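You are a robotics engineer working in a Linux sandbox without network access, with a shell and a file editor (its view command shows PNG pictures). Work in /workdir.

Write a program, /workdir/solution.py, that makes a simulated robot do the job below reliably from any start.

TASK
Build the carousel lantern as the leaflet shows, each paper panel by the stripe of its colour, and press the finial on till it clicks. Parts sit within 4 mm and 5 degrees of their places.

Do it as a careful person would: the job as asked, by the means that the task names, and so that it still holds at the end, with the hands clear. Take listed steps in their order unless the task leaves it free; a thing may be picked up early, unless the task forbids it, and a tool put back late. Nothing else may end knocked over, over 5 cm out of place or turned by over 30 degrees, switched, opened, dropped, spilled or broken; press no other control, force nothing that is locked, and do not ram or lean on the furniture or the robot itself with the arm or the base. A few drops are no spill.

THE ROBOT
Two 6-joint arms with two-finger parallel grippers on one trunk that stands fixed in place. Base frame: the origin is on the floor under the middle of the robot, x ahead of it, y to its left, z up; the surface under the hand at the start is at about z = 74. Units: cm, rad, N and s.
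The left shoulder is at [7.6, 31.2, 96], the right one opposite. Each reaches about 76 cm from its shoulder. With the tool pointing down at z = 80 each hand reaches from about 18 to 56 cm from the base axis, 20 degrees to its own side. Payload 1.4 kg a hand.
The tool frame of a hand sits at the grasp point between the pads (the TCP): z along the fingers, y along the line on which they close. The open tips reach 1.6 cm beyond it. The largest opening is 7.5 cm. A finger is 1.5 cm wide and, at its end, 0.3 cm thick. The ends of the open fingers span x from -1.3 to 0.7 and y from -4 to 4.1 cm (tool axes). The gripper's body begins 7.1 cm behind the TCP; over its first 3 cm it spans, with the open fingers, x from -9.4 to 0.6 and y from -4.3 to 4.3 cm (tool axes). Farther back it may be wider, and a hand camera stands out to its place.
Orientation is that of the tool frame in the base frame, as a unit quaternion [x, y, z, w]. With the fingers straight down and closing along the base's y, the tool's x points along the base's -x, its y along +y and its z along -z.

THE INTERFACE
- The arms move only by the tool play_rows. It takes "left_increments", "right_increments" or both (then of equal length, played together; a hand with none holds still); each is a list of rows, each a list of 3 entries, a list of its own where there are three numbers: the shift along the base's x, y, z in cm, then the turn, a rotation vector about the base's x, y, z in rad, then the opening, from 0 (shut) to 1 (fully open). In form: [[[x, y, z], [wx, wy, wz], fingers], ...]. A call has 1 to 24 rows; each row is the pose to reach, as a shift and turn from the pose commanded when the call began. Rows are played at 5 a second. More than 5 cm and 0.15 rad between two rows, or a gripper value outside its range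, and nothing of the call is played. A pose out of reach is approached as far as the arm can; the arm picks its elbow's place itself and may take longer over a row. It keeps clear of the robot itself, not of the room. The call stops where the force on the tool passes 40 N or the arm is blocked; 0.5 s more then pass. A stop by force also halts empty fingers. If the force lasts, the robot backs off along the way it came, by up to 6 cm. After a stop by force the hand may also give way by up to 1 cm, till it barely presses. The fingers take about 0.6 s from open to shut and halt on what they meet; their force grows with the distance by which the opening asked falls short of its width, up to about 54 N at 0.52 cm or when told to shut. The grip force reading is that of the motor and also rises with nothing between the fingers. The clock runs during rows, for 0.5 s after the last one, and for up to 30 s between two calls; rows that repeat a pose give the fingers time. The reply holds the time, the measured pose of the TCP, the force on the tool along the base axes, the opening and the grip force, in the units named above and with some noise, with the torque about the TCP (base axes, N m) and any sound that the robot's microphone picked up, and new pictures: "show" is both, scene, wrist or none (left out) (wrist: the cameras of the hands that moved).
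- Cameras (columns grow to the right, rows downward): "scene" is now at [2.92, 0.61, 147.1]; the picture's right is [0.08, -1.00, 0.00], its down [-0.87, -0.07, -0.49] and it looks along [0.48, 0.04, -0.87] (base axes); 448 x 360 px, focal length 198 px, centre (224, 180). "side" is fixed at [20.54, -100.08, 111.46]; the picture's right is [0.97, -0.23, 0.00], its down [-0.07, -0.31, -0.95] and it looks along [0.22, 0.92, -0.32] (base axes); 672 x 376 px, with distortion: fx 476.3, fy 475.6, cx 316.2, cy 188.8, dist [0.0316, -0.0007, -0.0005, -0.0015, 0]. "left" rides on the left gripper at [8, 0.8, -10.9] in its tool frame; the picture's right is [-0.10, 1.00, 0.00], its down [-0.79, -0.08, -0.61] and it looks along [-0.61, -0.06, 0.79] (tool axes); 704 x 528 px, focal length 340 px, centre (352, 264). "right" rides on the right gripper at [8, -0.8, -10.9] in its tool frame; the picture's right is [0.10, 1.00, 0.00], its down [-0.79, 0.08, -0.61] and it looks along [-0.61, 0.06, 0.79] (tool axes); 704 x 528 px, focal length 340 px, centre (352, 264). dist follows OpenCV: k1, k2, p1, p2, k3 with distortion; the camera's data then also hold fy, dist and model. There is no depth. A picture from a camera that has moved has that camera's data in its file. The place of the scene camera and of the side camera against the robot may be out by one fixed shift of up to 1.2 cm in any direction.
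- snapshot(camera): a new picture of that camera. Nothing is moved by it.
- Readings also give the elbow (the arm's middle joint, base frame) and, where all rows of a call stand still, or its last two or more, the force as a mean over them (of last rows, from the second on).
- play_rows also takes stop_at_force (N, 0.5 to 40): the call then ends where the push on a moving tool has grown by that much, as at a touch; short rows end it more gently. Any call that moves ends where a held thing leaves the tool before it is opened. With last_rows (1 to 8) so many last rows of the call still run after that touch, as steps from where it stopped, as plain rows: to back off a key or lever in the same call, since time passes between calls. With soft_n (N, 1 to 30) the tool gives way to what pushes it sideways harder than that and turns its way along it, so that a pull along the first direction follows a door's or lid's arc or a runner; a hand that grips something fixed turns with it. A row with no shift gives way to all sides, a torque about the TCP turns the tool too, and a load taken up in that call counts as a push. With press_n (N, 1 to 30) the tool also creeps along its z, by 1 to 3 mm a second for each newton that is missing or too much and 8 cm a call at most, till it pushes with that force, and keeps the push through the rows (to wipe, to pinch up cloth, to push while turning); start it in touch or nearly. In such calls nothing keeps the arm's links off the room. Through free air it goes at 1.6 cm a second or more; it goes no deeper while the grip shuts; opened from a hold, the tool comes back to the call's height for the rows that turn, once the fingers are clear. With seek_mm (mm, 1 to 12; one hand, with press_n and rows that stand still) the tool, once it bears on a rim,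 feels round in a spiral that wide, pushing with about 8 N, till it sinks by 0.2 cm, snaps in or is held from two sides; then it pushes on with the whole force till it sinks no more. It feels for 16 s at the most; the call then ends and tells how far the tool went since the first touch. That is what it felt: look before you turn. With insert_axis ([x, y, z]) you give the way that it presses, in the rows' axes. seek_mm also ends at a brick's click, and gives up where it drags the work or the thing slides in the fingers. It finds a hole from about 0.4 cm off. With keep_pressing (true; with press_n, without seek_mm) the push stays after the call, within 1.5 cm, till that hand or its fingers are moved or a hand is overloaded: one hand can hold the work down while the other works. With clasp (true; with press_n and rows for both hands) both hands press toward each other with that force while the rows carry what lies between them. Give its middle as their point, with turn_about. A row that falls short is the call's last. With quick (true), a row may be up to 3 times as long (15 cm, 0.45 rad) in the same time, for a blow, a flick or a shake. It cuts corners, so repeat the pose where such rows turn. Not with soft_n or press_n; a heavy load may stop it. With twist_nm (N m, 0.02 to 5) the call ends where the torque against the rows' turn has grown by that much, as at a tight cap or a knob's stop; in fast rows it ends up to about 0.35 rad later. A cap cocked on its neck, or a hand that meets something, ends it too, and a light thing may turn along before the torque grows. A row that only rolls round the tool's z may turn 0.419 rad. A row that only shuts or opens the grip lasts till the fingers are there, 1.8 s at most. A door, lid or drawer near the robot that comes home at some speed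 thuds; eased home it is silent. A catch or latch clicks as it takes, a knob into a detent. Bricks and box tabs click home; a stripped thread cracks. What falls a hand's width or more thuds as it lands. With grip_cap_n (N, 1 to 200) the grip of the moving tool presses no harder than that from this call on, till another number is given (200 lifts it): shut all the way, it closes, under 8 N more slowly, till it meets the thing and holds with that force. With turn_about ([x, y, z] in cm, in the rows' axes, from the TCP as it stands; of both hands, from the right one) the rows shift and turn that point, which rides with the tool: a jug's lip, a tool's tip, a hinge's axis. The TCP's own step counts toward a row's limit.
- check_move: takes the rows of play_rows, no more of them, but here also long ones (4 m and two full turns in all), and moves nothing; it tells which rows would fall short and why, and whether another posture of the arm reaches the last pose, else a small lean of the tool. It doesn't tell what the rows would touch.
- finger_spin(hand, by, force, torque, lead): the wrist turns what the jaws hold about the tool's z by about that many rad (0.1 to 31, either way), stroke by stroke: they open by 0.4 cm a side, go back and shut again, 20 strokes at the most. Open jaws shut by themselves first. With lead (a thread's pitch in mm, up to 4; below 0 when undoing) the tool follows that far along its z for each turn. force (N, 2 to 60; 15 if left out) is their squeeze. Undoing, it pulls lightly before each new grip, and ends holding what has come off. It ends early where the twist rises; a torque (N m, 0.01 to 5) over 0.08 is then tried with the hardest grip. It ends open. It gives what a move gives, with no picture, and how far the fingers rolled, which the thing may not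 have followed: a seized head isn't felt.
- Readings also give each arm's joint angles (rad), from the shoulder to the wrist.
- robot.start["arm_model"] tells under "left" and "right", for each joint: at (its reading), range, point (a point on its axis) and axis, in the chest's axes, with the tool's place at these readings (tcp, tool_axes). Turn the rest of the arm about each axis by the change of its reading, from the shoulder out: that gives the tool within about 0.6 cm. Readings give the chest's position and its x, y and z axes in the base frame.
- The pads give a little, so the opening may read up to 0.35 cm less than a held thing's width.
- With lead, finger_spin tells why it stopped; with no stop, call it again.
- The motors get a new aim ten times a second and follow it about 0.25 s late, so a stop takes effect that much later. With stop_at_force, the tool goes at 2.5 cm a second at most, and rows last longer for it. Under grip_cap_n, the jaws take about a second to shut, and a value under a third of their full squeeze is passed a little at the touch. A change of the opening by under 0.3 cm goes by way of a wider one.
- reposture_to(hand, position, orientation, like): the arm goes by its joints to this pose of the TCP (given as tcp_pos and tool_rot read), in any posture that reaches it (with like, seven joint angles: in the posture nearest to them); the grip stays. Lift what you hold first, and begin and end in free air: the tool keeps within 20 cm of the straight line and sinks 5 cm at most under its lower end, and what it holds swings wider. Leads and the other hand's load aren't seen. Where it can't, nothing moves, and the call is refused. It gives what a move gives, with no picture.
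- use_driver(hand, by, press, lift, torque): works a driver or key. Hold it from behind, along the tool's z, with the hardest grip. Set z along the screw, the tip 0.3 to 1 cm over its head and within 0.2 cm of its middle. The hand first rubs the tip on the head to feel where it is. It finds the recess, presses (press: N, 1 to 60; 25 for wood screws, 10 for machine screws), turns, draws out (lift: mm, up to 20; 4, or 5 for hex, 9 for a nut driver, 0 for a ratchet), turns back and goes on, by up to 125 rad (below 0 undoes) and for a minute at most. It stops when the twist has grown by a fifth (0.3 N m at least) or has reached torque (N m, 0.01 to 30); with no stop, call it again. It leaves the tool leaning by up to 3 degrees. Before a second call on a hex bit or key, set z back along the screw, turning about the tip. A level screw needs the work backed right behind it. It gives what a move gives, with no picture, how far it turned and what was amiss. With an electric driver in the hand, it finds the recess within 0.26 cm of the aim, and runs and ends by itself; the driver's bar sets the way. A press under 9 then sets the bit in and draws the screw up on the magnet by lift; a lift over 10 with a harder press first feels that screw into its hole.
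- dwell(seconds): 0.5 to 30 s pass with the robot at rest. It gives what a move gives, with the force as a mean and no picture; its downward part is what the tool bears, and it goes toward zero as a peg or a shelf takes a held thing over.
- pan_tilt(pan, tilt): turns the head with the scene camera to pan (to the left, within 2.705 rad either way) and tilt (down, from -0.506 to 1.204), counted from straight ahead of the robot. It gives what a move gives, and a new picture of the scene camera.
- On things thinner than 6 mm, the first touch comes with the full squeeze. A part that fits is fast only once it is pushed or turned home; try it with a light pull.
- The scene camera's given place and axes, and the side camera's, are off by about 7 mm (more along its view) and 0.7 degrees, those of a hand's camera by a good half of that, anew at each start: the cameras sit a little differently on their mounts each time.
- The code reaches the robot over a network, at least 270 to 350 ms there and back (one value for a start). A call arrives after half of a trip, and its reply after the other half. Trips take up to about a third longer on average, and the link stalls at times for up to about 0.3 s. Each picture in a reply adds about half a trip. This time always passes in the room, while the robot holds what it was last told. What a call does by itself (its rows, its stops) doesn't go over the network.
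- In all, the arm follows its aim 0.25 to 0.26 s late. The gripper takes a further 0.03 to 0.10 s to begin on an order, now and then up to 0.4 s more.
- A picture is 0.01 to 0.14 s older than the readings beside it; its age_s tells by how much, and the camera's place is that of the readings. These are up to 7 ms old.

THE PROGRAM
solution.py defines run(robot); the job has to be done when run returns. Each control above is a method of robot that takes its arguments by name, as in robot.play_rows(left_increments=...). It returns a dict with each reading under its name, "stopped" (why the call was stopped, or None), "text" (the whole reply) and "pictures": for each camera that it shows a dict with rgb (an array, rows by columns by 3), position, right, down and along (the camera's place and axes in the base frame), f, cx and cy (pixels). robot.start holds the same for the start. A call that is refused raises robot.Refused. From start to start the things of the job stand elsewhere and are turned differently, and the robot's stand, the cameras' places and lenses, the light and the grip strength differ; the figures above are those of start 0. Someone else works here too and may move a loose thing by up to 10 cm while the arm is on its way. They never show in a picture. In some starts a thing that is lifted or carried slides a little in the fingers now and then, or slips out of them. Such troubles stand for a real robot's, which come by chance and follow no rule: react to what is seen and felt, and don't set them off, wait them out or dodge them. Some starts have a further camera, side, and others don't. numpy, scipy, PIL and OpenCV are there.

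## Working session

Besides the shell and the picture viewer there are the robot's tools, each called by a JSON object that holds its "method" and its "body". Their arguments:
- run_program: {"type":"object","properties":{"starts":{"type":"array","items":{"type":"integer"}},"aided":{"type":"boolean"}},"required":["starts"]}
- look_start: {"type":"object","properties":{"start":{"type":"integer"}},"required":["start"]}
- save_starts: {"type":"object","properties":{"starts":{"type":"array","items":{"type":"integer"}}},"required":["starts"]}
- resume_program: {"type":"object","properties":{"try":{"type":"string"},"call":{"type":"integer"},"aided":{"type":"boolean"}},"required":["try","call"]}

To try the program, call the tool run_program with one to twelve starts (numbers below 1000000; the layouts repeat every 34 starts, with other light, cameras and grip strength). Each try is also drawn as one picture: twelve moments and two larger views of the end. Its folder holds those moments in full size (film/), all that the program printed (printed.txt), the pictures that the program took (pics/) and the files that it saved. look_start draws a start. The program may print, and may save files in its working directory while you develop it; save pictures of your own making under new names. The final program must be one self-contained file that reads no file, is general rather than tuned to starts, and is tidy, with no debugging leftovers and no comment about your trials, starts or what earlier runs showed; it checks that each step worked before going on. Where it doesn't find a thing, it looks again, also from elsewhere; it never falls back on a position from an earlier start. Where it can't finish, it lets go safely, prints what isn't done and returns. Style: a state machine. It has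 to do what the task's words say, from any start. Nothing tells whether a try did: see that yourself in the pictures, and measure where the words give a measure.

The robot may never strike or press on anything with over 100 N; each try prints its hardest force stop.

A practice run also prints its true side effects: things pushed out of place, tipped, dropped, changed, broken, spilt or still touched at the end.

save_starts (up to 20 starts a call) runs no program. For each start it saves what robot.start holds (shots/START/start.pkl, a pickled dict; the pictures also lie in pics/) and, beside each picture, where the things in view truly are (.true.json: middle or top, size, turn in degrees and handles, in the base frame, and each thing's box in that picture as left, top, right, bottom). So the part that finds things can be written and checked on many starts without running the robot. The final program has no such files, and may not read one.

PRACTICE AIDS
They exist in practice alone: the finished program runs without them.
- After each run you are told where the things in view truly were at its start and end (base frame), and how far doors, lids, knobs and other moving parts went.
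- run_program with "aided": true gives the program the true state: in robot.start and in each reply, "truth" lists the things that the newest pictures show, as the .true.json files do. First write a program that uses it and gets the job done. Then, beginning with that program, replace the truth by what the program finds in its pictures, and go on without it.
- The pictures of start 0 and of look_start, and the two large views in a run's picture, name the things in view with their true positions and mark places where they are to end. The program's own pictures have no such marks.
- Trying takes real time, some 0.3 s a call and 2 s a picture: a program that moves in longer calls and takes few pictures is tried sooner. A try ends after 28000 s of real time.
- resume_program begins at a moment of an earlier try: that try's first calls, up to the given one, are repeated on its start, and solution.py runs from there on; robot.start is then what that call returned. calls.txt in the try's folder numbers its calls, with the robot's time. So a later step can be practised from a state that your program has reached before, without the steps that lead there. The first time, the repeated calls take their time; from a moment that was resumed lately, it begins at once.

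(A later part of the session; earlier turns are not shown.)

```bash
cd /workdir && wc -l src/*.py && cat src/arm.py
```

```text
   365 src/arm.py
   207 src/choice.py
    37 src/debug.py
    17 src/ex1.py
    29 src/ex10.py
    31 src/ex2.py
    22 src/ex3.py
    15 src/ex4.py
    18 src/ex5.py
    67 src/ex6.py
    76 src/ex7.py
    38 src/ex8.py
   103 src/ex9.py
    49 src/explore_lib.py
   135 src/geom.py
   290 src/job.py
    92 src/kin.py
   510 src/parts.py
   211 src/plan.py
   336 src/shapes.py
   520 src/skills.py
    19 src/truth.py
   351 src/vision.py
   149 src/world.py
  3687 total


# ---------------------------------------------------------------- one arm

OPEN = 7.5
BACKLASH = np.array([3.6, 1.4, 0.4, 0.4, 1.9, 1.0]) * 1e-3
FRICTION = np.array([7.0, 21.0, 16.0, 14.0, 10.0, 9.0]) * 1e-3      # how far a joint trails its aim
DROOP = np.array([0.0, -3.0, -2.5, 0.0, 0.0, 0.0]) * 1e-3            # the aim at which a joint is unstrained
PULSE = np.array([15.0, 31.0, 22.0, 21.0, 16.0, 12.0]) * 1e-3       # the least pulse of the aim that moves a joint
PULSE_GAIN = np.array([0.35, 0.58, 0.5, 0.47, 0.36, 0.25])          # the share of the rest that the joint follows
SCATTER = np.array([1.8, 2.5, 2.7, 1.5, 1.1, 0.8]) * 1e-3           # how far it is off after a pulse
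STIFFNESS = np.array([80.0, 80.0, 80.0, 10.0, 10.0, 10.0]) * 100    # N cm / rad
FEELERS = [1, 3, 4]
SAG = np.array([0.9, 1.1, 4.5, 13.0]) * 1e-3
SLACK = 2e-3
BENDING = np.array([3.0, 2.5, 2.0, 3.0, 5.0, 2.0]) * 1e-3


def finger_balls():
    """Balls that fill a finger whose pad is the plane y = 0."""
    rows = []
    for z, radius in ((1.38, 0.22), (0.95, 0.22), (0.5, 0.25), (0.0, 0.25), (-0.5, 0.28), (-1.1, 0.35),
                      (-1.8, 0.5), (-2.7, 0.7), (-3.8, 0.95), (-5.0, 1.1), (-6.1, 1.15)):
        far = np.interp(z, (-5.1, -4.1, -1.8, 0.0, 1.6), (-9.5, -6.3, -3.2, -1.5, -0.6)) + radius
        count = int((0.7 - radius - far) / (1.5 * radius)) + 2
        rows += [(x, radius, z, radius) for x in np.linspace(far, 0.7 - radius, count)]
    return np.array(rows)


FINGER_BALLS = finger_balls()
PALM_BALLS = np.array([(x, y, -8.4, 1.5) for x in (-0.9, -3.2, -5.6, -7.9) for y in (-3.2, -1.1, 1.1, 3.2)]
                      + [(-0.1, y, -6.8, 0.85) for y in np.linspace(-3.6, 3.6, 9)]
                      + [(x, y, -7.1, 0.9) for x in (-1.6, -3.1, -4.6, -6.1, -7.6) for y in (-1.3, 0, 1.3)]
                      + [(-4.4, 0, -11.5, 3.2), (-4.4, 0, -14.5, 3.1), (-4.4, 0, -17.5, 3.1)]
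                      + [(x, 0, -13.2 + 0.1 * x, 0.9) for x in (0.0, 1.7, 3.4, 5.1)])


def gravity_torques(hand, q):
    _, p, axes = chain(hand, q)
    centres = np.array([(p[1] + p[2]) / 2, (p[2] + p[3]) / 2, (p[3] + p[4]) / 2, p[4] - 5.3 * axes[5]])
    weights = np.array([1.5, 1.0, 0.45, 1.2]) * 0.0981
    levers = [weights[j - 1:] @ (centres[j - 1:] - p[j]) for j in range(1, 5)]
    return np.array([lever[0] * axis[1] - lever[1] * axis[0] for lever, axis in zip(levers, axes[1:])])


def moved_balls(T, balls):
    return np.column_stack([apply(T, balls[:, :3]), balls[:, 3]])


class Arm:
    """What an arm's readings mean, and how to aim it so that it truly arrives."""

    def __init__(self, rig, hand):
        self.rig, self.world, self.hand = rig, rig.world, hand
        self.world.arms.append(self)
        self.mount = Body(self.world, hand + " mount")
        self.world.put(self.mount, pose(shoulder(hand)), [1.5, 1.5, 1.0, 0.007, 0.007, 0.0])
        self.slots = self.world.reserve(self, 22)
        self.errors = np.concatenate([np.zeros(6), SAG, BACKLASH, np.zeros(6)])
        sigma = np.concatenate([[0.025, 0.025, 0.025, 0.05, 0.04, 0.05], 0.4 * SAG + 4e-4,
                                0.25 * BACKLASH + 2e-4, [SLACK] * 6])
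        self.world.covariance[self.slots, self.slots] = np.diag(sigma ** 2)
        self.camera = Body(self.world, hand + " camera")
        self.world.put(self.camera, camera_mount(hand), [0.25, 0.25, 0.6, 0.008, 0.008, 0.008], self)
        self.read = self.joints_in(rig.robot.start)
        self.aim = self.read.copy()
        self.play, self.lean = np.zeros(6), np.zeros(6)
        self.trail, self.pulse = np.array([DROOP + FRICTION, DROOP - FRICTION]), np.array([PULSE, PULSE])
        self.grip, self.opening, self.held = OPEN, OPEN, None
        self.refresh()
        self.world.measure(None, self, self.tool, np.diag([1.5, 1.5, 1.5, 0, 0, 0]), np.zeros(6))

    # ---- as a node of the world

    def basis(self, q, play):
        G = np.zeros((6, 22))
        G[:, :6] = G[:, 16:] = np.eye(6)
        G[1:5, 6:10] = np.diag(gravity_torques(self.hand, q))
        G[:, 10:16] = -np.diag(play)
        return G

    def refresh(self):
        G = self.basis(self.read, self.play)
        self.joints = self.read + G @ self.errors
        self.offset = self.mount.local @ pose(-shoulder(self.hand))
        self.tool, points, axes = self.chain(self.joints)
        self.twists = np.vstack([np.cross(points, axes).T, axes.T]) @ G

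    def chain(self, q):
        T, points, axes = chain(self.hand, q)
        return self.offset @ T, apply(self.offset, points), axes @ self.offset[:3, :3].T

    def tool_at(self, q):
        return self.offset @ forward(self.hand, q)

    def joints_for(self, tool):
        return inverse(self.hand, inv(self.offset) @ tool)

    def margin(self, q):
        """How much room the joints have in this true posture; negative when it is out of reach."""
        return -1.0 if q is None else joint_margin(q - self.joints + self.read)

    def pose(self):
        return self.tool

    def jacobian(self):
        J = self.mount.jacobian()
        J[:, self.slots] = self.twists
        return J

    def correct(self, step):
        self.errors += step[self.slots]
        self.refresh()

    def hand_balls(self, opening):
        fingers = [(FINGER_BALLS + [0, opening / 2, 0, 0]) * [1, side, 1, 1] for side in (-1, 1)]
        return np.vstack(fingers + [PALM_BALLS, [8.3, 0.8 * SIDE[self.hand], -12.2, 2.0]])

    def balls(self, q=None, local=None):
        """Balls that fill the arm, and those given in the tool's frame, with these joints."""
        T, p, axes = self.chain(self.joints if q is None else q)
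        links = [(*(p[1] + share * (p[2] - p[1])), 4.5) for share in (0.5, 0.75, 1.0)]
        links += [(*(p[3] + share * (p[2] + 5.0 * UP - p[3])), 4.2) for share in (0.0, 0.2, 0.4, 0.6, 0.8, 1.0)]
        links.append((*(p[4] + 7.0 * axes[4] + 0.3 * (p[3] - p[4])), 4.6))
        return np.vstack([moved_balls(T, self.hand_balls(self.opening) if local is None else local), links])

    # ---- readings

    def joints_in(self, reply):
        """The joints as read, from all that a reply tells of them."""
        q = joints_from_reading(self.hand, reply[self.hand + "_joint angles"])
        T = forward(self.hand, q)
        turn = Rotation.from_quat(reply[self.hand + "_tool_rot"]).as_matrix()
        miss = np.concatenate([reply[self.hand + "_tcp_pos"] - T[:3, 3], rotvec(turn @ T[:3, :3].T)])
        trust = np.repeat([1 / 0.015, 1 / 0.0014], 3)
        J = jacobian(self.hand, q) * trust[:, None]
        return q + np.linalg.solve(J.T @ J + np.eye(6) / 0.0012 ** 2, J.T @ (miss * trust))

    def note(self, read, play=None):
        """Takes in a new reading; what the model cannot explain fades as the arm moves on."""
        change = read - self.read
        self.play = np.clip(self.play + change / BACKLASH, -1, 1) if play is None else play
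        keep = math.exp(-np.abs(change).max() / 0.3)
        slack = slice(self.slots.stop - 6, self.slots.stop)
        P = self.world.covariance
        P[slack] *= keep
        P[:, slack] *= keep
        P[slack, slack] += np.diag((1 - keep ** 2) * SLACK ** 2 + np.minimum(0.15 * np.abs(change), 5e-4) ** 2)
        self.errors[16:] *= keep
        self.read = read
        self.refresh()

    def calm(self):
        """The aim that leaves all joints at rest where they are."""
        return self.read + self.trail.mean(0)

    # ---- moving

    def send(self, aims, **options):
        """Plays rows that aim at these joints; false if the arm was stopped or fell short."""
        for k in range(0, len(aims), 24):
            start = forward(self.hand, self.aim)
            poses = [forward(self.hand, q) for q in aims[k:k + 24]]
            rows = [[(T[:3, 3] - start[:3, 3]).tolist(), rotvec(T[:3, :3] @ start[:3, :3].T).tolist(),
                     self.grip / OPEN] for T in poses]
            self.reply = self.rig.call("play_rows", **{self.hand + "_increments": rows}, **options)
            self.aim = aims[k:k + 24][-1].copy()
            if self.reply["stopped"] or "out of reach" in self.reply["text"]:
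                self.note(self.joints_in(self.reply))
                self.aim, self.lean = self.read.copy(), np.zeros(6)
                if not self.reply["stopped"]:
                    self.aim_anew()
                return False
        return True

    def aim_anew(self):
        """After a move that fell short the robot's aim is not known: this sets it to where the arm is."""
        T = forward(self.hand, self.aim)
        with contextlib.suppress(self.rig.robot.Refused):
            self.rig.call("reposture_to", hand=self.hand, position=T[:3, 3].tolist(),
                          orientation=Rotation.from_matrix(T[:3, :3]).as_quat().tolist(),
                          like=list(self.reply[self.hand + "_joint angles"]))

    def in_steps(self, aims):
        """The same aims, with rows put in between where one would be too long."""
        rows, last = [], self.aim
        for q in np.clip(aims, JOINT_LOW + 0.003, JOINT_HIGH - 0.003):
            A, B = forward(self.hand, last), forward(self.hand, q)
            count = int(max(distance(A, B) / 4.8, angle(A, B) / 0.144)) + 1
            rows += [last + (q - last) * (k + 1) / count for k in range(count)]
            last = q
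        return rows

    def follow(self, path, rest=1, free=True):
        """Takes the true joints along a path, a row for each point, leading each joint by its friction."""
        aims, last, play = [], self.joints, self.play.copy()
        edge, stretch = last.copy(), np.zeros(6)
        for q in path:
            going = np.abs(q - edge) > 0.0015
            lean = np.where(going, np.sign(q - edge), self.lean)
            stretch = np.where(lean == self.lean, stretch, 0.0) + np.abs(q - last)
            edge = np.where(going, q, edge)
            play, self.lean, last = np.where(going, lean, play), lean, q
            aims.append(q - self.basis(q, play) @ self.errors + ((1 + np.outer([1, -1], lean)) * self.trail).mean(0))
        before = self.read
        if not self.send(self.in_steps(aims + [aims[-1]] * rest)):
            return False
        read = self.joints_in(self.reply)
        self.note(read, np.where(stretch > 0.012, play, np.clip(self.play + (read - before) / BACKLASH, -1, 1)))
        if free:
            which = (self.lean < 0).astype(int), np.arange(6)
            news = np.clip(self.aim - self.read - self.trail[which], -0.5 * FRICTION, 0.5 * FRICTION)
            self.trail[which] += 0.2 * (stretch > 0.03) * news
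        else:
            self.strained()
        return True

    def strained(self):
        """A push bends the arm in ways that its readings do not show."""
        slack = slice(self.slots.stop - 6, self.slots.stop)
        self.world.covariance[slack, slack] += np.diag(np.square(BENDING))

    def line(self, goals, step):
        """The joints along straight ways of the tool through these poses, or None if they leave the arm's reach."""
        path = []
        for start, goal in zip([self.tool] + goals, goals):
            count = int(max(distance(start, goal) / step, angle(start, goal) / (0.04 * step))) + 1
            path += [self.joints_for(between(start, goal, (k + 1) / count)) for k in range(count)]
        return path if min(map(self.margin, path)) > min(0.0, self.margin(self.joints) - 0.01) else None

    def glide(self, goals, step, free=True):
        path = self.line(goals, step)
        return path is not None and self.follow(path, free=free)

    def nudge(self, change):
        """Knocks some joints on by small steps, with one short pulse of their aims, and leaves all calm."""
        way = np.sign(change) * (np.abs(change) > 3e-4)
        wanted = np.abs(way) * (change + BACKLASH * (way - self.play))
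        which = (way < 0).astype(int), np.arange(6)
        calm, before = self.calm(), self.read
        self.lean = np.zeros(6)
        if not self.send(self.in_steps([calm, calm + way * self.pulse[which] + wanted / PULSE_GAIN, calm + wanted])):
            return False
        self.note(self.joints_in(self.reply))
        log('    nudge', wanted * 1e3, (self.read - before) * 1e3, self.pulse[which] * 1e3)  #D
        short = way * (wanted - self.read + before) / PULSE_GAIN
        self.pulse[which] = np.clip(self.pulse[which] + 0.3 * short, 0.6 * PULSE, 1.6 * PULSE)
        return True

    def levers(self, point):
        """How a frame that rides on the tool shifts and turns with each joint."""
        J = jacobian(self.hand, self.joints)
        J[:3] -= hat(self.tool[:3, :3] @ point[:3, 3]) @ J[3:]
        return J

    def fall(self, point):
        """The shift of such a frame when the shoulder alone lowers it by 1 cm."""
        J = self.levers(point)
        return -J[:3, 1] / J[2, 1]

    def miss(self, point, goal, tolerance, height=0.0):
        """How far such a frame is from its goal, and what each joint does about it, in tolerances.

        With a height, it is to be so far up the arc on which the shoulder would lower it to the goal.
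        """
        here, skew = self.tool @ point, np.eye(6)
        error = np.concatenate([goal[:3, 3] - here[:3, 3], rotvec(goal[:3, :3] @ here[:3, :3].T)])
        if height:
            error[:3] -= height * self.fall(point)
            skew[:2, 2] = self.fall(point)[:2]
        weigh = np.kron(np.eye(2), goal[:3, :3].T) @ skew / np.asarray(tolerance, float)[:, None]
        return weigh @ error, weigh @ self.levers(point)

    def is_at(self, *target):
        return np.abs(self.miss(*target)[0]).max() <= 1.0

    def settle(self, *target, tries=5):
        """Nudges the joints that help most until the frame is within the tolerance (in the goal's axes)."""
        for _ in range(tries):
            if self.is_at(*target):
                break
            error, J = self.miss(*target)
            options = []
            for used in list(itertools.product((0.0, 1.0), repeat=6))[1:]:
                A = J * used
                change = np.linalg.solve(A.T @ A + np.eye(6) / 0.03 ** 2, A.T @ error)
                change *= min(1.0, 0.03 / max(np.abs(change).max(), 1e-9))
                risk = np.square(A).sum(0) @ (SCATTER ** 2 + np.square(0.25 * change))
                options.append((np.square(error - A @ change).sum() + risk, change))
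            left, change = cheapest(options)
            if left > 0.85 * error @ error or not self.nudge(change):
                break
        return self.is_at(*target)

    def feel(self, point, shifts, step=0.2):
        """Takes such a frame through small shifts with only the shoulder and the soft wrist, ready for a touch."""
        J, path, last = self.levers(point)[:3, FEELERS], [], np.zeros(3)
        for shift in shifts:
            for s in np.linspace(last, shift, int(np.linalg.norm(shift - last) / step) + 2)[1:]:
                path.append(self.joints + np.eye(6)[:, FEELERS] @ np.linalg.solve(J, s))
            last = shift
        self.lean = np.zeros(6)
        return self.follow(path, free=False)

    def press(self, point, force):
        """Pushes such a frame down with about this force."""
        push = -force * self.levers(point)[2] / STIFFNESS
        if self.send(self.in_steps([self.calm() + push + FRICTION * np.sign(push) * [0, 1, 1, 0, 0, 0]] * 3)):
            self.note(self.joints_in(self.reply))
        self.strained()

    def relax(self):
        """Takes the strain off the joints, so that the hand will not jump when it lets go."""
        self.lean = np.zeros(6)
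        if self.send(self.in_steps([self.calm()])):
            self.note(self.joints_in(self.reply))

    def fingers(self, width, force=None):
        """Opens or shuts the grip to this width, with the arm at rest."""
        self.grip = min(width, OPEN)
        options = {} if force is None else {"grip_cap_n": force}
        if self.send([self.aim] * (4 if width == 0.0 else 2), **options):
            self.note(self.joints_in(self.reply))


class Rig:
    """The robot with its two arms and its cameras."""

    def __init__(self, robot):
        self.robot, self.world = robot, World()
        self.arms = [Arm(self, hand) for hand in HANDS]
        self.head = Body(self.world, "scene camera")
        self.has_clicked = False

    def listen(self, reply):
        sounds = [line for line in reply["text"].splitlines() if line.startswith("heard")]
        self.has_clicked |= any("snap" in sound or "click" in sound for sound in sounds)
        return reply

    def call(self, name, **arguments):
        reply = self.listen(getattr(self.robot, name)(**arguments))
        for arm in self.arms:
            arm.opening = float(reply[arm.hand + "_opening"])
            if arm.hand + "_increments" not in arguments:
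                read = arm.joints_in(reply)
                if distance(forward(arm.hand, read), forward(arm.hand, arm.read)) > 0.06:
                    arm.note(read)
        return reply

    def other(self, arm):
        return self.arms[1 - self.arms.index(arm)]

    def look(self, arm):
        data = self.listen(self.robot.snapshot(camera=arm.hand))["pictures"][arm.hand]
        read = inverse(arm.hand, camera_pose(data) @ inv(camera_mount(arm.hand)))
        if read is not None and np.abs(read - arm.read).max() < 0.05:
            arm.note(read)
        rail = [(0.3, y, z) for y in np.linspace(-3, 3, 13) for z in (-7.6, -8.2, -8.8)]
        return Picture(self.world, arm.camera, data, apply(arm.tool, rail))

    def look_from_above(self):
        data = self.robot.snapshot(camera="scene")["pictures"]["scene"]
        self.world.put(self.head, camera_pose(data), [0.5, 0.5, 0.8, 0.012, 0.012, 0.012])
        slab = [(x, y, 86.0) for x in range(6, 15, 2) for y in range(-16, 17, 4)]
        return Picture(self.world, self.head, data, np.array(slab))
```

```bash
cd /workdir && cat src/plan.py src/kin.py
```

```text
# ---------------------------------------------------------------- keeping clear of things

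SAFE = 1.3
BACK_OFF = 4.0


def backed_off(tool, by=BACK_OFF):
    return tool @ pose((0, 0, -by))


def shape_balls(shape):
    """Balls that roughly fill a shape's solids."""
    rows = []
    for *centre, hx, hy, hz, is_round in shape.solids:
        half = np.array([hx, hy, hz])
        radius = max(half.min(), 0.2)
        spans = np.maximum(half - radius, 0.0)
        steps = [np.linspace(-s, s, int(math.ceil(2 * s / max(1.4 * radius, 1.2) - 0.01)) + 1) for s in spans]
        points = np.array(list(itertools.product(*steps)))
        if is_round:
            points[:, :2] *= np.minimum(1.0, spans[0] / (np.hypot(*points[:, :2].T) + 1e-9))[:, None]
        rows.append(np.column_stack([points + centre, np.full(len(points), radius)]))
    return np.vstack(rows)


def balls_gap(a, b):
    return float((cdist(a[:, :3], b[:, :3]) - a[:, 3:] - b[:, 3]).min(initial=99.0))


class Room:
    """The room that one arm has, with a given opening of its grip and what it carries."""

    def __init__(self, arm, opening=None, load=None, ignore=(), partner=None):
        self.arm = arm
        things = [b for b in arm.world.things() if not any(b.rides_on(node) for node in (arm, *ignore))]
        self.solids = Solids([(b.shape, b.pose()) for b in things])
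        self.local = arm.hand_balls(arm.opening if opening is None else opening)
        self.local[:, 3] += np.clip(-0.07 * self.local[:, 2], 0.0, 0.5)
        if load is not None:
            self.local = np.vstack([self.local, moved_balls(load[1], shape_balls(load[0]))])
        self.partner = arm.rig.other(arm).balls() if partner is None else partner

    @classmethod
    def now(cls, arm, **options):
        return cls(arm, load=None if arm.held is None else (arm.held.shape, arm.held.local), **options)

    def gap(self, q):
        if self.arm.margin(q) < 0.01:
            return -9.0
        balls = self.arm.balls(q, self.local)
        return min(self.solids.gap(balls), balls_gap(balls, self.partner) - 1.2)

    def gap_at(self, *tools):
        return min(self.gap(self.arm.joints_for(T)) for T in tools)

    def way_out(self, tool):
        """A pose straight behind this one where the hand has room, or as much as it gets."""
        best, best_gap = backed_off(tool), -8.0
        for by in np.arange(BACK_OFF, 13.0):
            gap = self.gap_at(backed_off(tool, by))
            if gap > best_gap + 0.15:
                best, best_gap = backed_off(tool, by), gap
            if gap > SAFE + 0.2 or gap < best_gap - 0.3:
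                break
        return best

    @staticmethod
    def span(a, b):
        """At most how far anything on the arm travels between two postures."""
        return float(np.linalg.norm((b - a) * [55, 55, 50, 36, 30, 16]))

    def is_free(self, a, b, ends):
        length, done = self.span(a, b), 0.0
        while done < length:
            q = a + (b - a) * done / length
            need = min([SAFE] + [gap - 0.2 + 0.04 * self.span(q, end) for end, gap in ends])
            gap = self.gap(q)
            if gap < need:
                return False
            done += max(1.0, gap - 0.5)
        return True

    def route(self, start, goal):
        """Postures to go by in straight joint moves (two random trees that meet), or None."""
        ends = [(q, min(self.gap(q), SAFE)) for q in (start, goal)]
        if self.is_free(start, goal, ends):
            return [start, goal]
        trees = [[[start]], [[goal]]]
        for attempt in range(500):
            grown, waiting = trees[attempt % 2], trees[1 - attempt % 2]
            if attempt < 6:
                branch = grown[0]
                T = self.arm.tool_at(branch[0])
                q = self.arm.joints_for(shifted(T, (5 * UP, -6 * T[:3, 2], 10 * UP)[attempt // 2]))
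            else:
                branch = grown[RANDOM.integers(len(grown))]
                q = branch[-1] + RANDOM.normal(size=6) * [0.2, 0.2, 0.25, 0.3, 0.25, 0.4] * RANDOM.uniform(0.2, 1.3)
            if self.gap(q) > min(SAFE, ends[attempt % 2][1]) and self.is_free(branch[-1], q, ends):
                grown.append(branch + [q])
                for far in sorted(waiting, key=lambda b: self.span(b[-1], q))[:3]:
                    if self.is_free(q, far[-1], ends):
                        way = grown[-1] + far[::-1]
                        return self.shortened(way[::-1] if attempt % 2 else way, ends)
        return None

    def shortened(self, way, ends):
        for _ in range(3):
            k = 1
            while k < len(way) - 1:
                nearer = (way[k - 1] + 2 * way[k] + way[k + 1]) / 4
                if self.is_free(way[k - 1], way[k + 1], ends):
                    del way[k]
                    continue
                if self.is_free(way[k - 1], nearer, ends) and self.is_free(nearer, way[k + 1], ends):
                    way[k] = nearer
                k += 1
        return way

    def paced(self, way):
        """A point for each row along a route: slower near things, at corners and at the ends."""
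        path = []
        for a, b in zip(way, way[1:]):
            A, B = self.arm.tool_at(a), self.arm.tool_at(b)
            length = max(distance(A, B), 0.6 * self.span(a, b), 32 * angle(A, B), 1e-3)
            done = 0.0
            while done < length:
                room = self.gap(a + (b - a) * done / length)
                done += min(4.3, 1.2 + 1.2 * max(room, 0.0), 1.5 + done, 0.8 + 0.55 * (length - done))
                path.append(a + (b - a) * min(done / length, 1.0))
        return path


def ray_of(azimuth, slant):
    return np.array([math.sin(slant) * math.cos(azimuth), math.sin(slant) * math.sin(azimuth), -math.cos(slant)])


def viewpoint(hand, target, reach, azimuth, slant, offside, swivel):
    """The tool pose whose camera sees the target from this far, this much below and beside the fingers' direction."""
    R = down(azimuth + swivel, slant - offside)
    return pose(target - reach * ray_of(azimuth, slant) - R @ camera_mount(hand)[:3, 3], R)


def strain(arm, q, least=0.055):
    """A cost for postures near the joints' ends or with the arm stretched out."""
    margin = arm.margin(q)
    return math.inf if margin < least else 6.0 * max(0.0, 0.3 - margin) ** 2 / 0.09


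def share_in_sight(arm, q, points, solids, partner):
    """The share of these points that the arm's camera would see from this posture."""
    camera = arm.tool_at(q) @ arm.camera.local
    seen, eye = apply(inv(camera), points), camera[:3, 3]
    balls = np.vstack([arm.balls(q), partner])
    balls = balls[np.linalg.norm(balls[:, :3] - eye, axis=1) > balls[:, 3] + 2.5]
    framed = (np.abs(seen[:, :2]) < seen[:, 2:] * [0.95, 0.7]).all(1)
    return float(np.mean(framed & ~balls_hide(balls, points, eye, 0.4) & ~solids.hide(points, eye, 0.0)))


def views(arm, target, reach, wish, swivels):
    """Postures that turn the camera to a target, each with its cost, the cheapest first."""
    options = []
    for azimuth, slant in itertools.product(np.arange(-180, 180, 15) * DEGREE, np.arange(12, 85, 9) * DEGREE):
        price = wish(azimuth, slant)
        for scale, offside, swivel in itertools.product((0.85, 1.0, 1.2, 1.45, 1.8), (8, 22, 36), swivels * int(price < 12)):
            q = arm.joints_for(viewpoint(arm.hand, target, scale * reach, azimuth, slant, offside * DEGREE, swivel))
            cost = price + strain(arm, q) + 3 * abs(math.log(scale)) + 2.0 * abs(swivel)
            if cost < math.inf:
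                options.append((cost + 0.01 * Room.span(q, arm.joints), q))
    return sorted(options, key=lambda option: option[0])


def best_view(arm, points, reach, wish, through=(), partner=None, lowest=TABLE_Z):
    """A free posture from which the camera sees these points; `wish` prices its azimuth and slant."""
    room = Room.now(arm, partner=partner)
    solids = Solids([(b.shape, b.pose()) for b in arm.world.things() if b not in through])
    best, least = None, math.inf
    for swivels in ([0.0], [-0.5, 0.5], [-0.9, 0.9]):
        for cost, q in views(arm, points.mean(0), reach, wish, swivels) if least > 5.0 else ():
            if cost >= least:
                break
            if arm.tool_at(q)[2, 3] > lowest and room.gap(q) > SAFE + 0.4:
                cost += 12 * (1 - share_in_sight(arm, q, points, solids, room.partner))
                if cost < least:
                    best, least = q, cost
    return best


def liking(azimuth=None, slant=45 * DEGREE, weight=1.0):
    """A wish for views from about this direction."""
    def price(a, s):
        off = 0.0 if azimuth is None else wrap(a - azimuth)
        return weight * (np.square(off / 0.5) + np.square((s - slant) / 0.3))
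    return price


def across(bearing):
    """A wish for a low view at right angles to a bearing; of two as good, chance picks one."""
    whim = RANDOM.uniform(0.0, 2 * math.pi)

    def price(a, s):
        return 4.0 * math.cos(a - bearing) ** 2 + np.square((s - 60 * DEGREE) / 0.3) + 0.3 * math.cos(3 * a + whim)
    return price


def unlike(rays, slant=35 * DEGREE):
    """A wish for a view that is not along any of these rays."""
    def price(a, s):
        return np.square((s - slant) / 0.5) + sum(6.0 * math.exp(8.0 * (ray @ ray_of(a, s) - 1.0)) for ray in rays)
    return price


# ---------------------------------------------------------------- arm kinematics
# Joints, alike for both arms: heading, shoulder, elbow, wrist pitch, wrist swing, roll.

HANDS = ("left", "right")
SIDE = {"left": 1.0, "right": -1.0}
UPPER_ARM, FOREARM, FOREARM_BEND = 26.4, math.hypot(24.5, 6.0), math.atan2(6.0, 24.5)
WRIST_LINK = 7.395
TCP_FROM_WRIST = np.array([4.4, 0.0, 16.63])
JOINT_LOW = np.array([-2.5, -1.535, 0.24, -1.535, -1.535, -2.059])
JOINT_HIGH = np.array([2.5, 2.059, 3.054, 1.535, 1.535, 2.059])
FLIP = np.diag([-1.0, 1.0, -1.0])


def other(hand):
    return "left" if hand == "right" else "right"


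def shoulder(hand):
    return np.array([6.0, 30.0 * SIDE[hand], 96.0])


def joints_from_reading(hand, angles):
    s = SIDE[hand]
    return np.array([-s * angles[0], angles[1], angles[3], angles[4],
                     s * (angles[5] - math.pi / 2), s * angles[6]])


def chain(hand, q):
    """The tool's pose, and a point on and the direction of each joint's axis."""
    ch, sh = math.cos(q[0]), math.sin(q[0])
    ahead, across = np.array([ch, sh, 0.0]), np.array([-sh, ch, 0.0])
    p0 = shoulder(hand)
    p1 = p0 + 2.0 * ahead
    p2 = p1 + UPPER_ARM * (math.sin(q[1]) * ahead + math.cos(q[1]) * UP)
    a = q[1] + q[2] - FOREARM_BEND
    p3 = p2 + FOREARM * (math.sin(a) * ahead + math.cos(a) * UP)
    a = q[1] + q[2] + q[3] - math.pi
    swing_axis = math.cos(a) * ahead - math.sin(a) * UP
    link = math.sin(a) * ahead + math.cos(a) * UP
    p4 = p3 - WRIST_LINK * link
    c, s = math.cos(q[4]), math.sin(q[4])
    side, back = c * across + s * link, c * link - s * across
    c, s = math.cos(q[5]), math.sin(q[5])
    R = np.array([-c * swing_axis - s * side, c * side - s * swing_axis, -back]).T
    return (pose(p4 + R @ TCP_FROM_WRIST, R), np.array([p0, p1, p2, p3, p4, p4]),
            np.array([UP, across, across, across, swing_axis, back]))


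def forward(hand, q):
    return chain(hand, q)[0]


def jacobian(hand, q):
    T, points, axes = chain(hand, q)
    return np.vstack([np.cross(axes, T[:3, 3] - points).T, axes.T])


def inverse(hand, T):
    """The elbow-up joints for a tool pose, or None beyond the arm's length."""
    R = T[:3, :3]
    w = T[:3, 3] - R @ TCP_FROM_WRIST - shoulder(hand)
    heading = math.atan2(w[1], w[0])
    ch, sh = math.cos(heading), math.sin(heading)
    M = np.array([[ch, sh, 0.0], [-sh, ch, 0.0], [0.0, 0.0, 1.0]]) @ R @ FLIP
    pitch = math.atan2(M[0, 2], M[2, 2])
    swing = -math.asin(min(1.0, max(-1.0, M[1, 2])))
    roll = math.atan2(M[1, 0], M[1, 1])
    r = math.hypot(w[0], w[1]) - 2.0 + WRIST_LINK * math.sin(pitch)
    z = w[2] + WRIST_LINK * math.cos(pitch)
    c = (r * r + z * z - UPPER_ARM ** 2 - FOREARM ** 2) / (2 * UPPER_ARM * FOREARM)
    if abs(c) >= 1.0:
        return None
    bend = math.acos(c)
    lift = math.atan2(r, z) - math.atan2(FOREARM * math.sin(bend), UPPER_ARM + FOREARM * c)
    elbow = bend + FOREARM_BEND
    return np.array([heading, lift, elbow, wrap(pitch + math.pi - lift - elbow), swing, roll])


def joint_margin(q):
    """How far (rad) the nearest joint is from its end, or the elbow from being stretched."""
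    room = np.minimum(q - JOINT_LOW, JOINT_HIGH - q)
    room[2] = min(0.5 * (q[2] - JOINT_LOW[2] - 0.15), JOINT_HIGH[2] - q[2])
    return float(room.min())


def camera_mount(hand):
    """The nominal pose of a hand's camera in its tool frame."""
    s = SIDE[hand]
    R = np.array([[-0.0975 * s, 0.9952, 0.0], [-0.7871, -0.077 * s, -0.612], [-0.6091, -0.0597 * s, 0.7908]]).T
    return pose([8.0, 0.78 * s, -10.9], Rotation.from_matrix(R).as_matrix())
```

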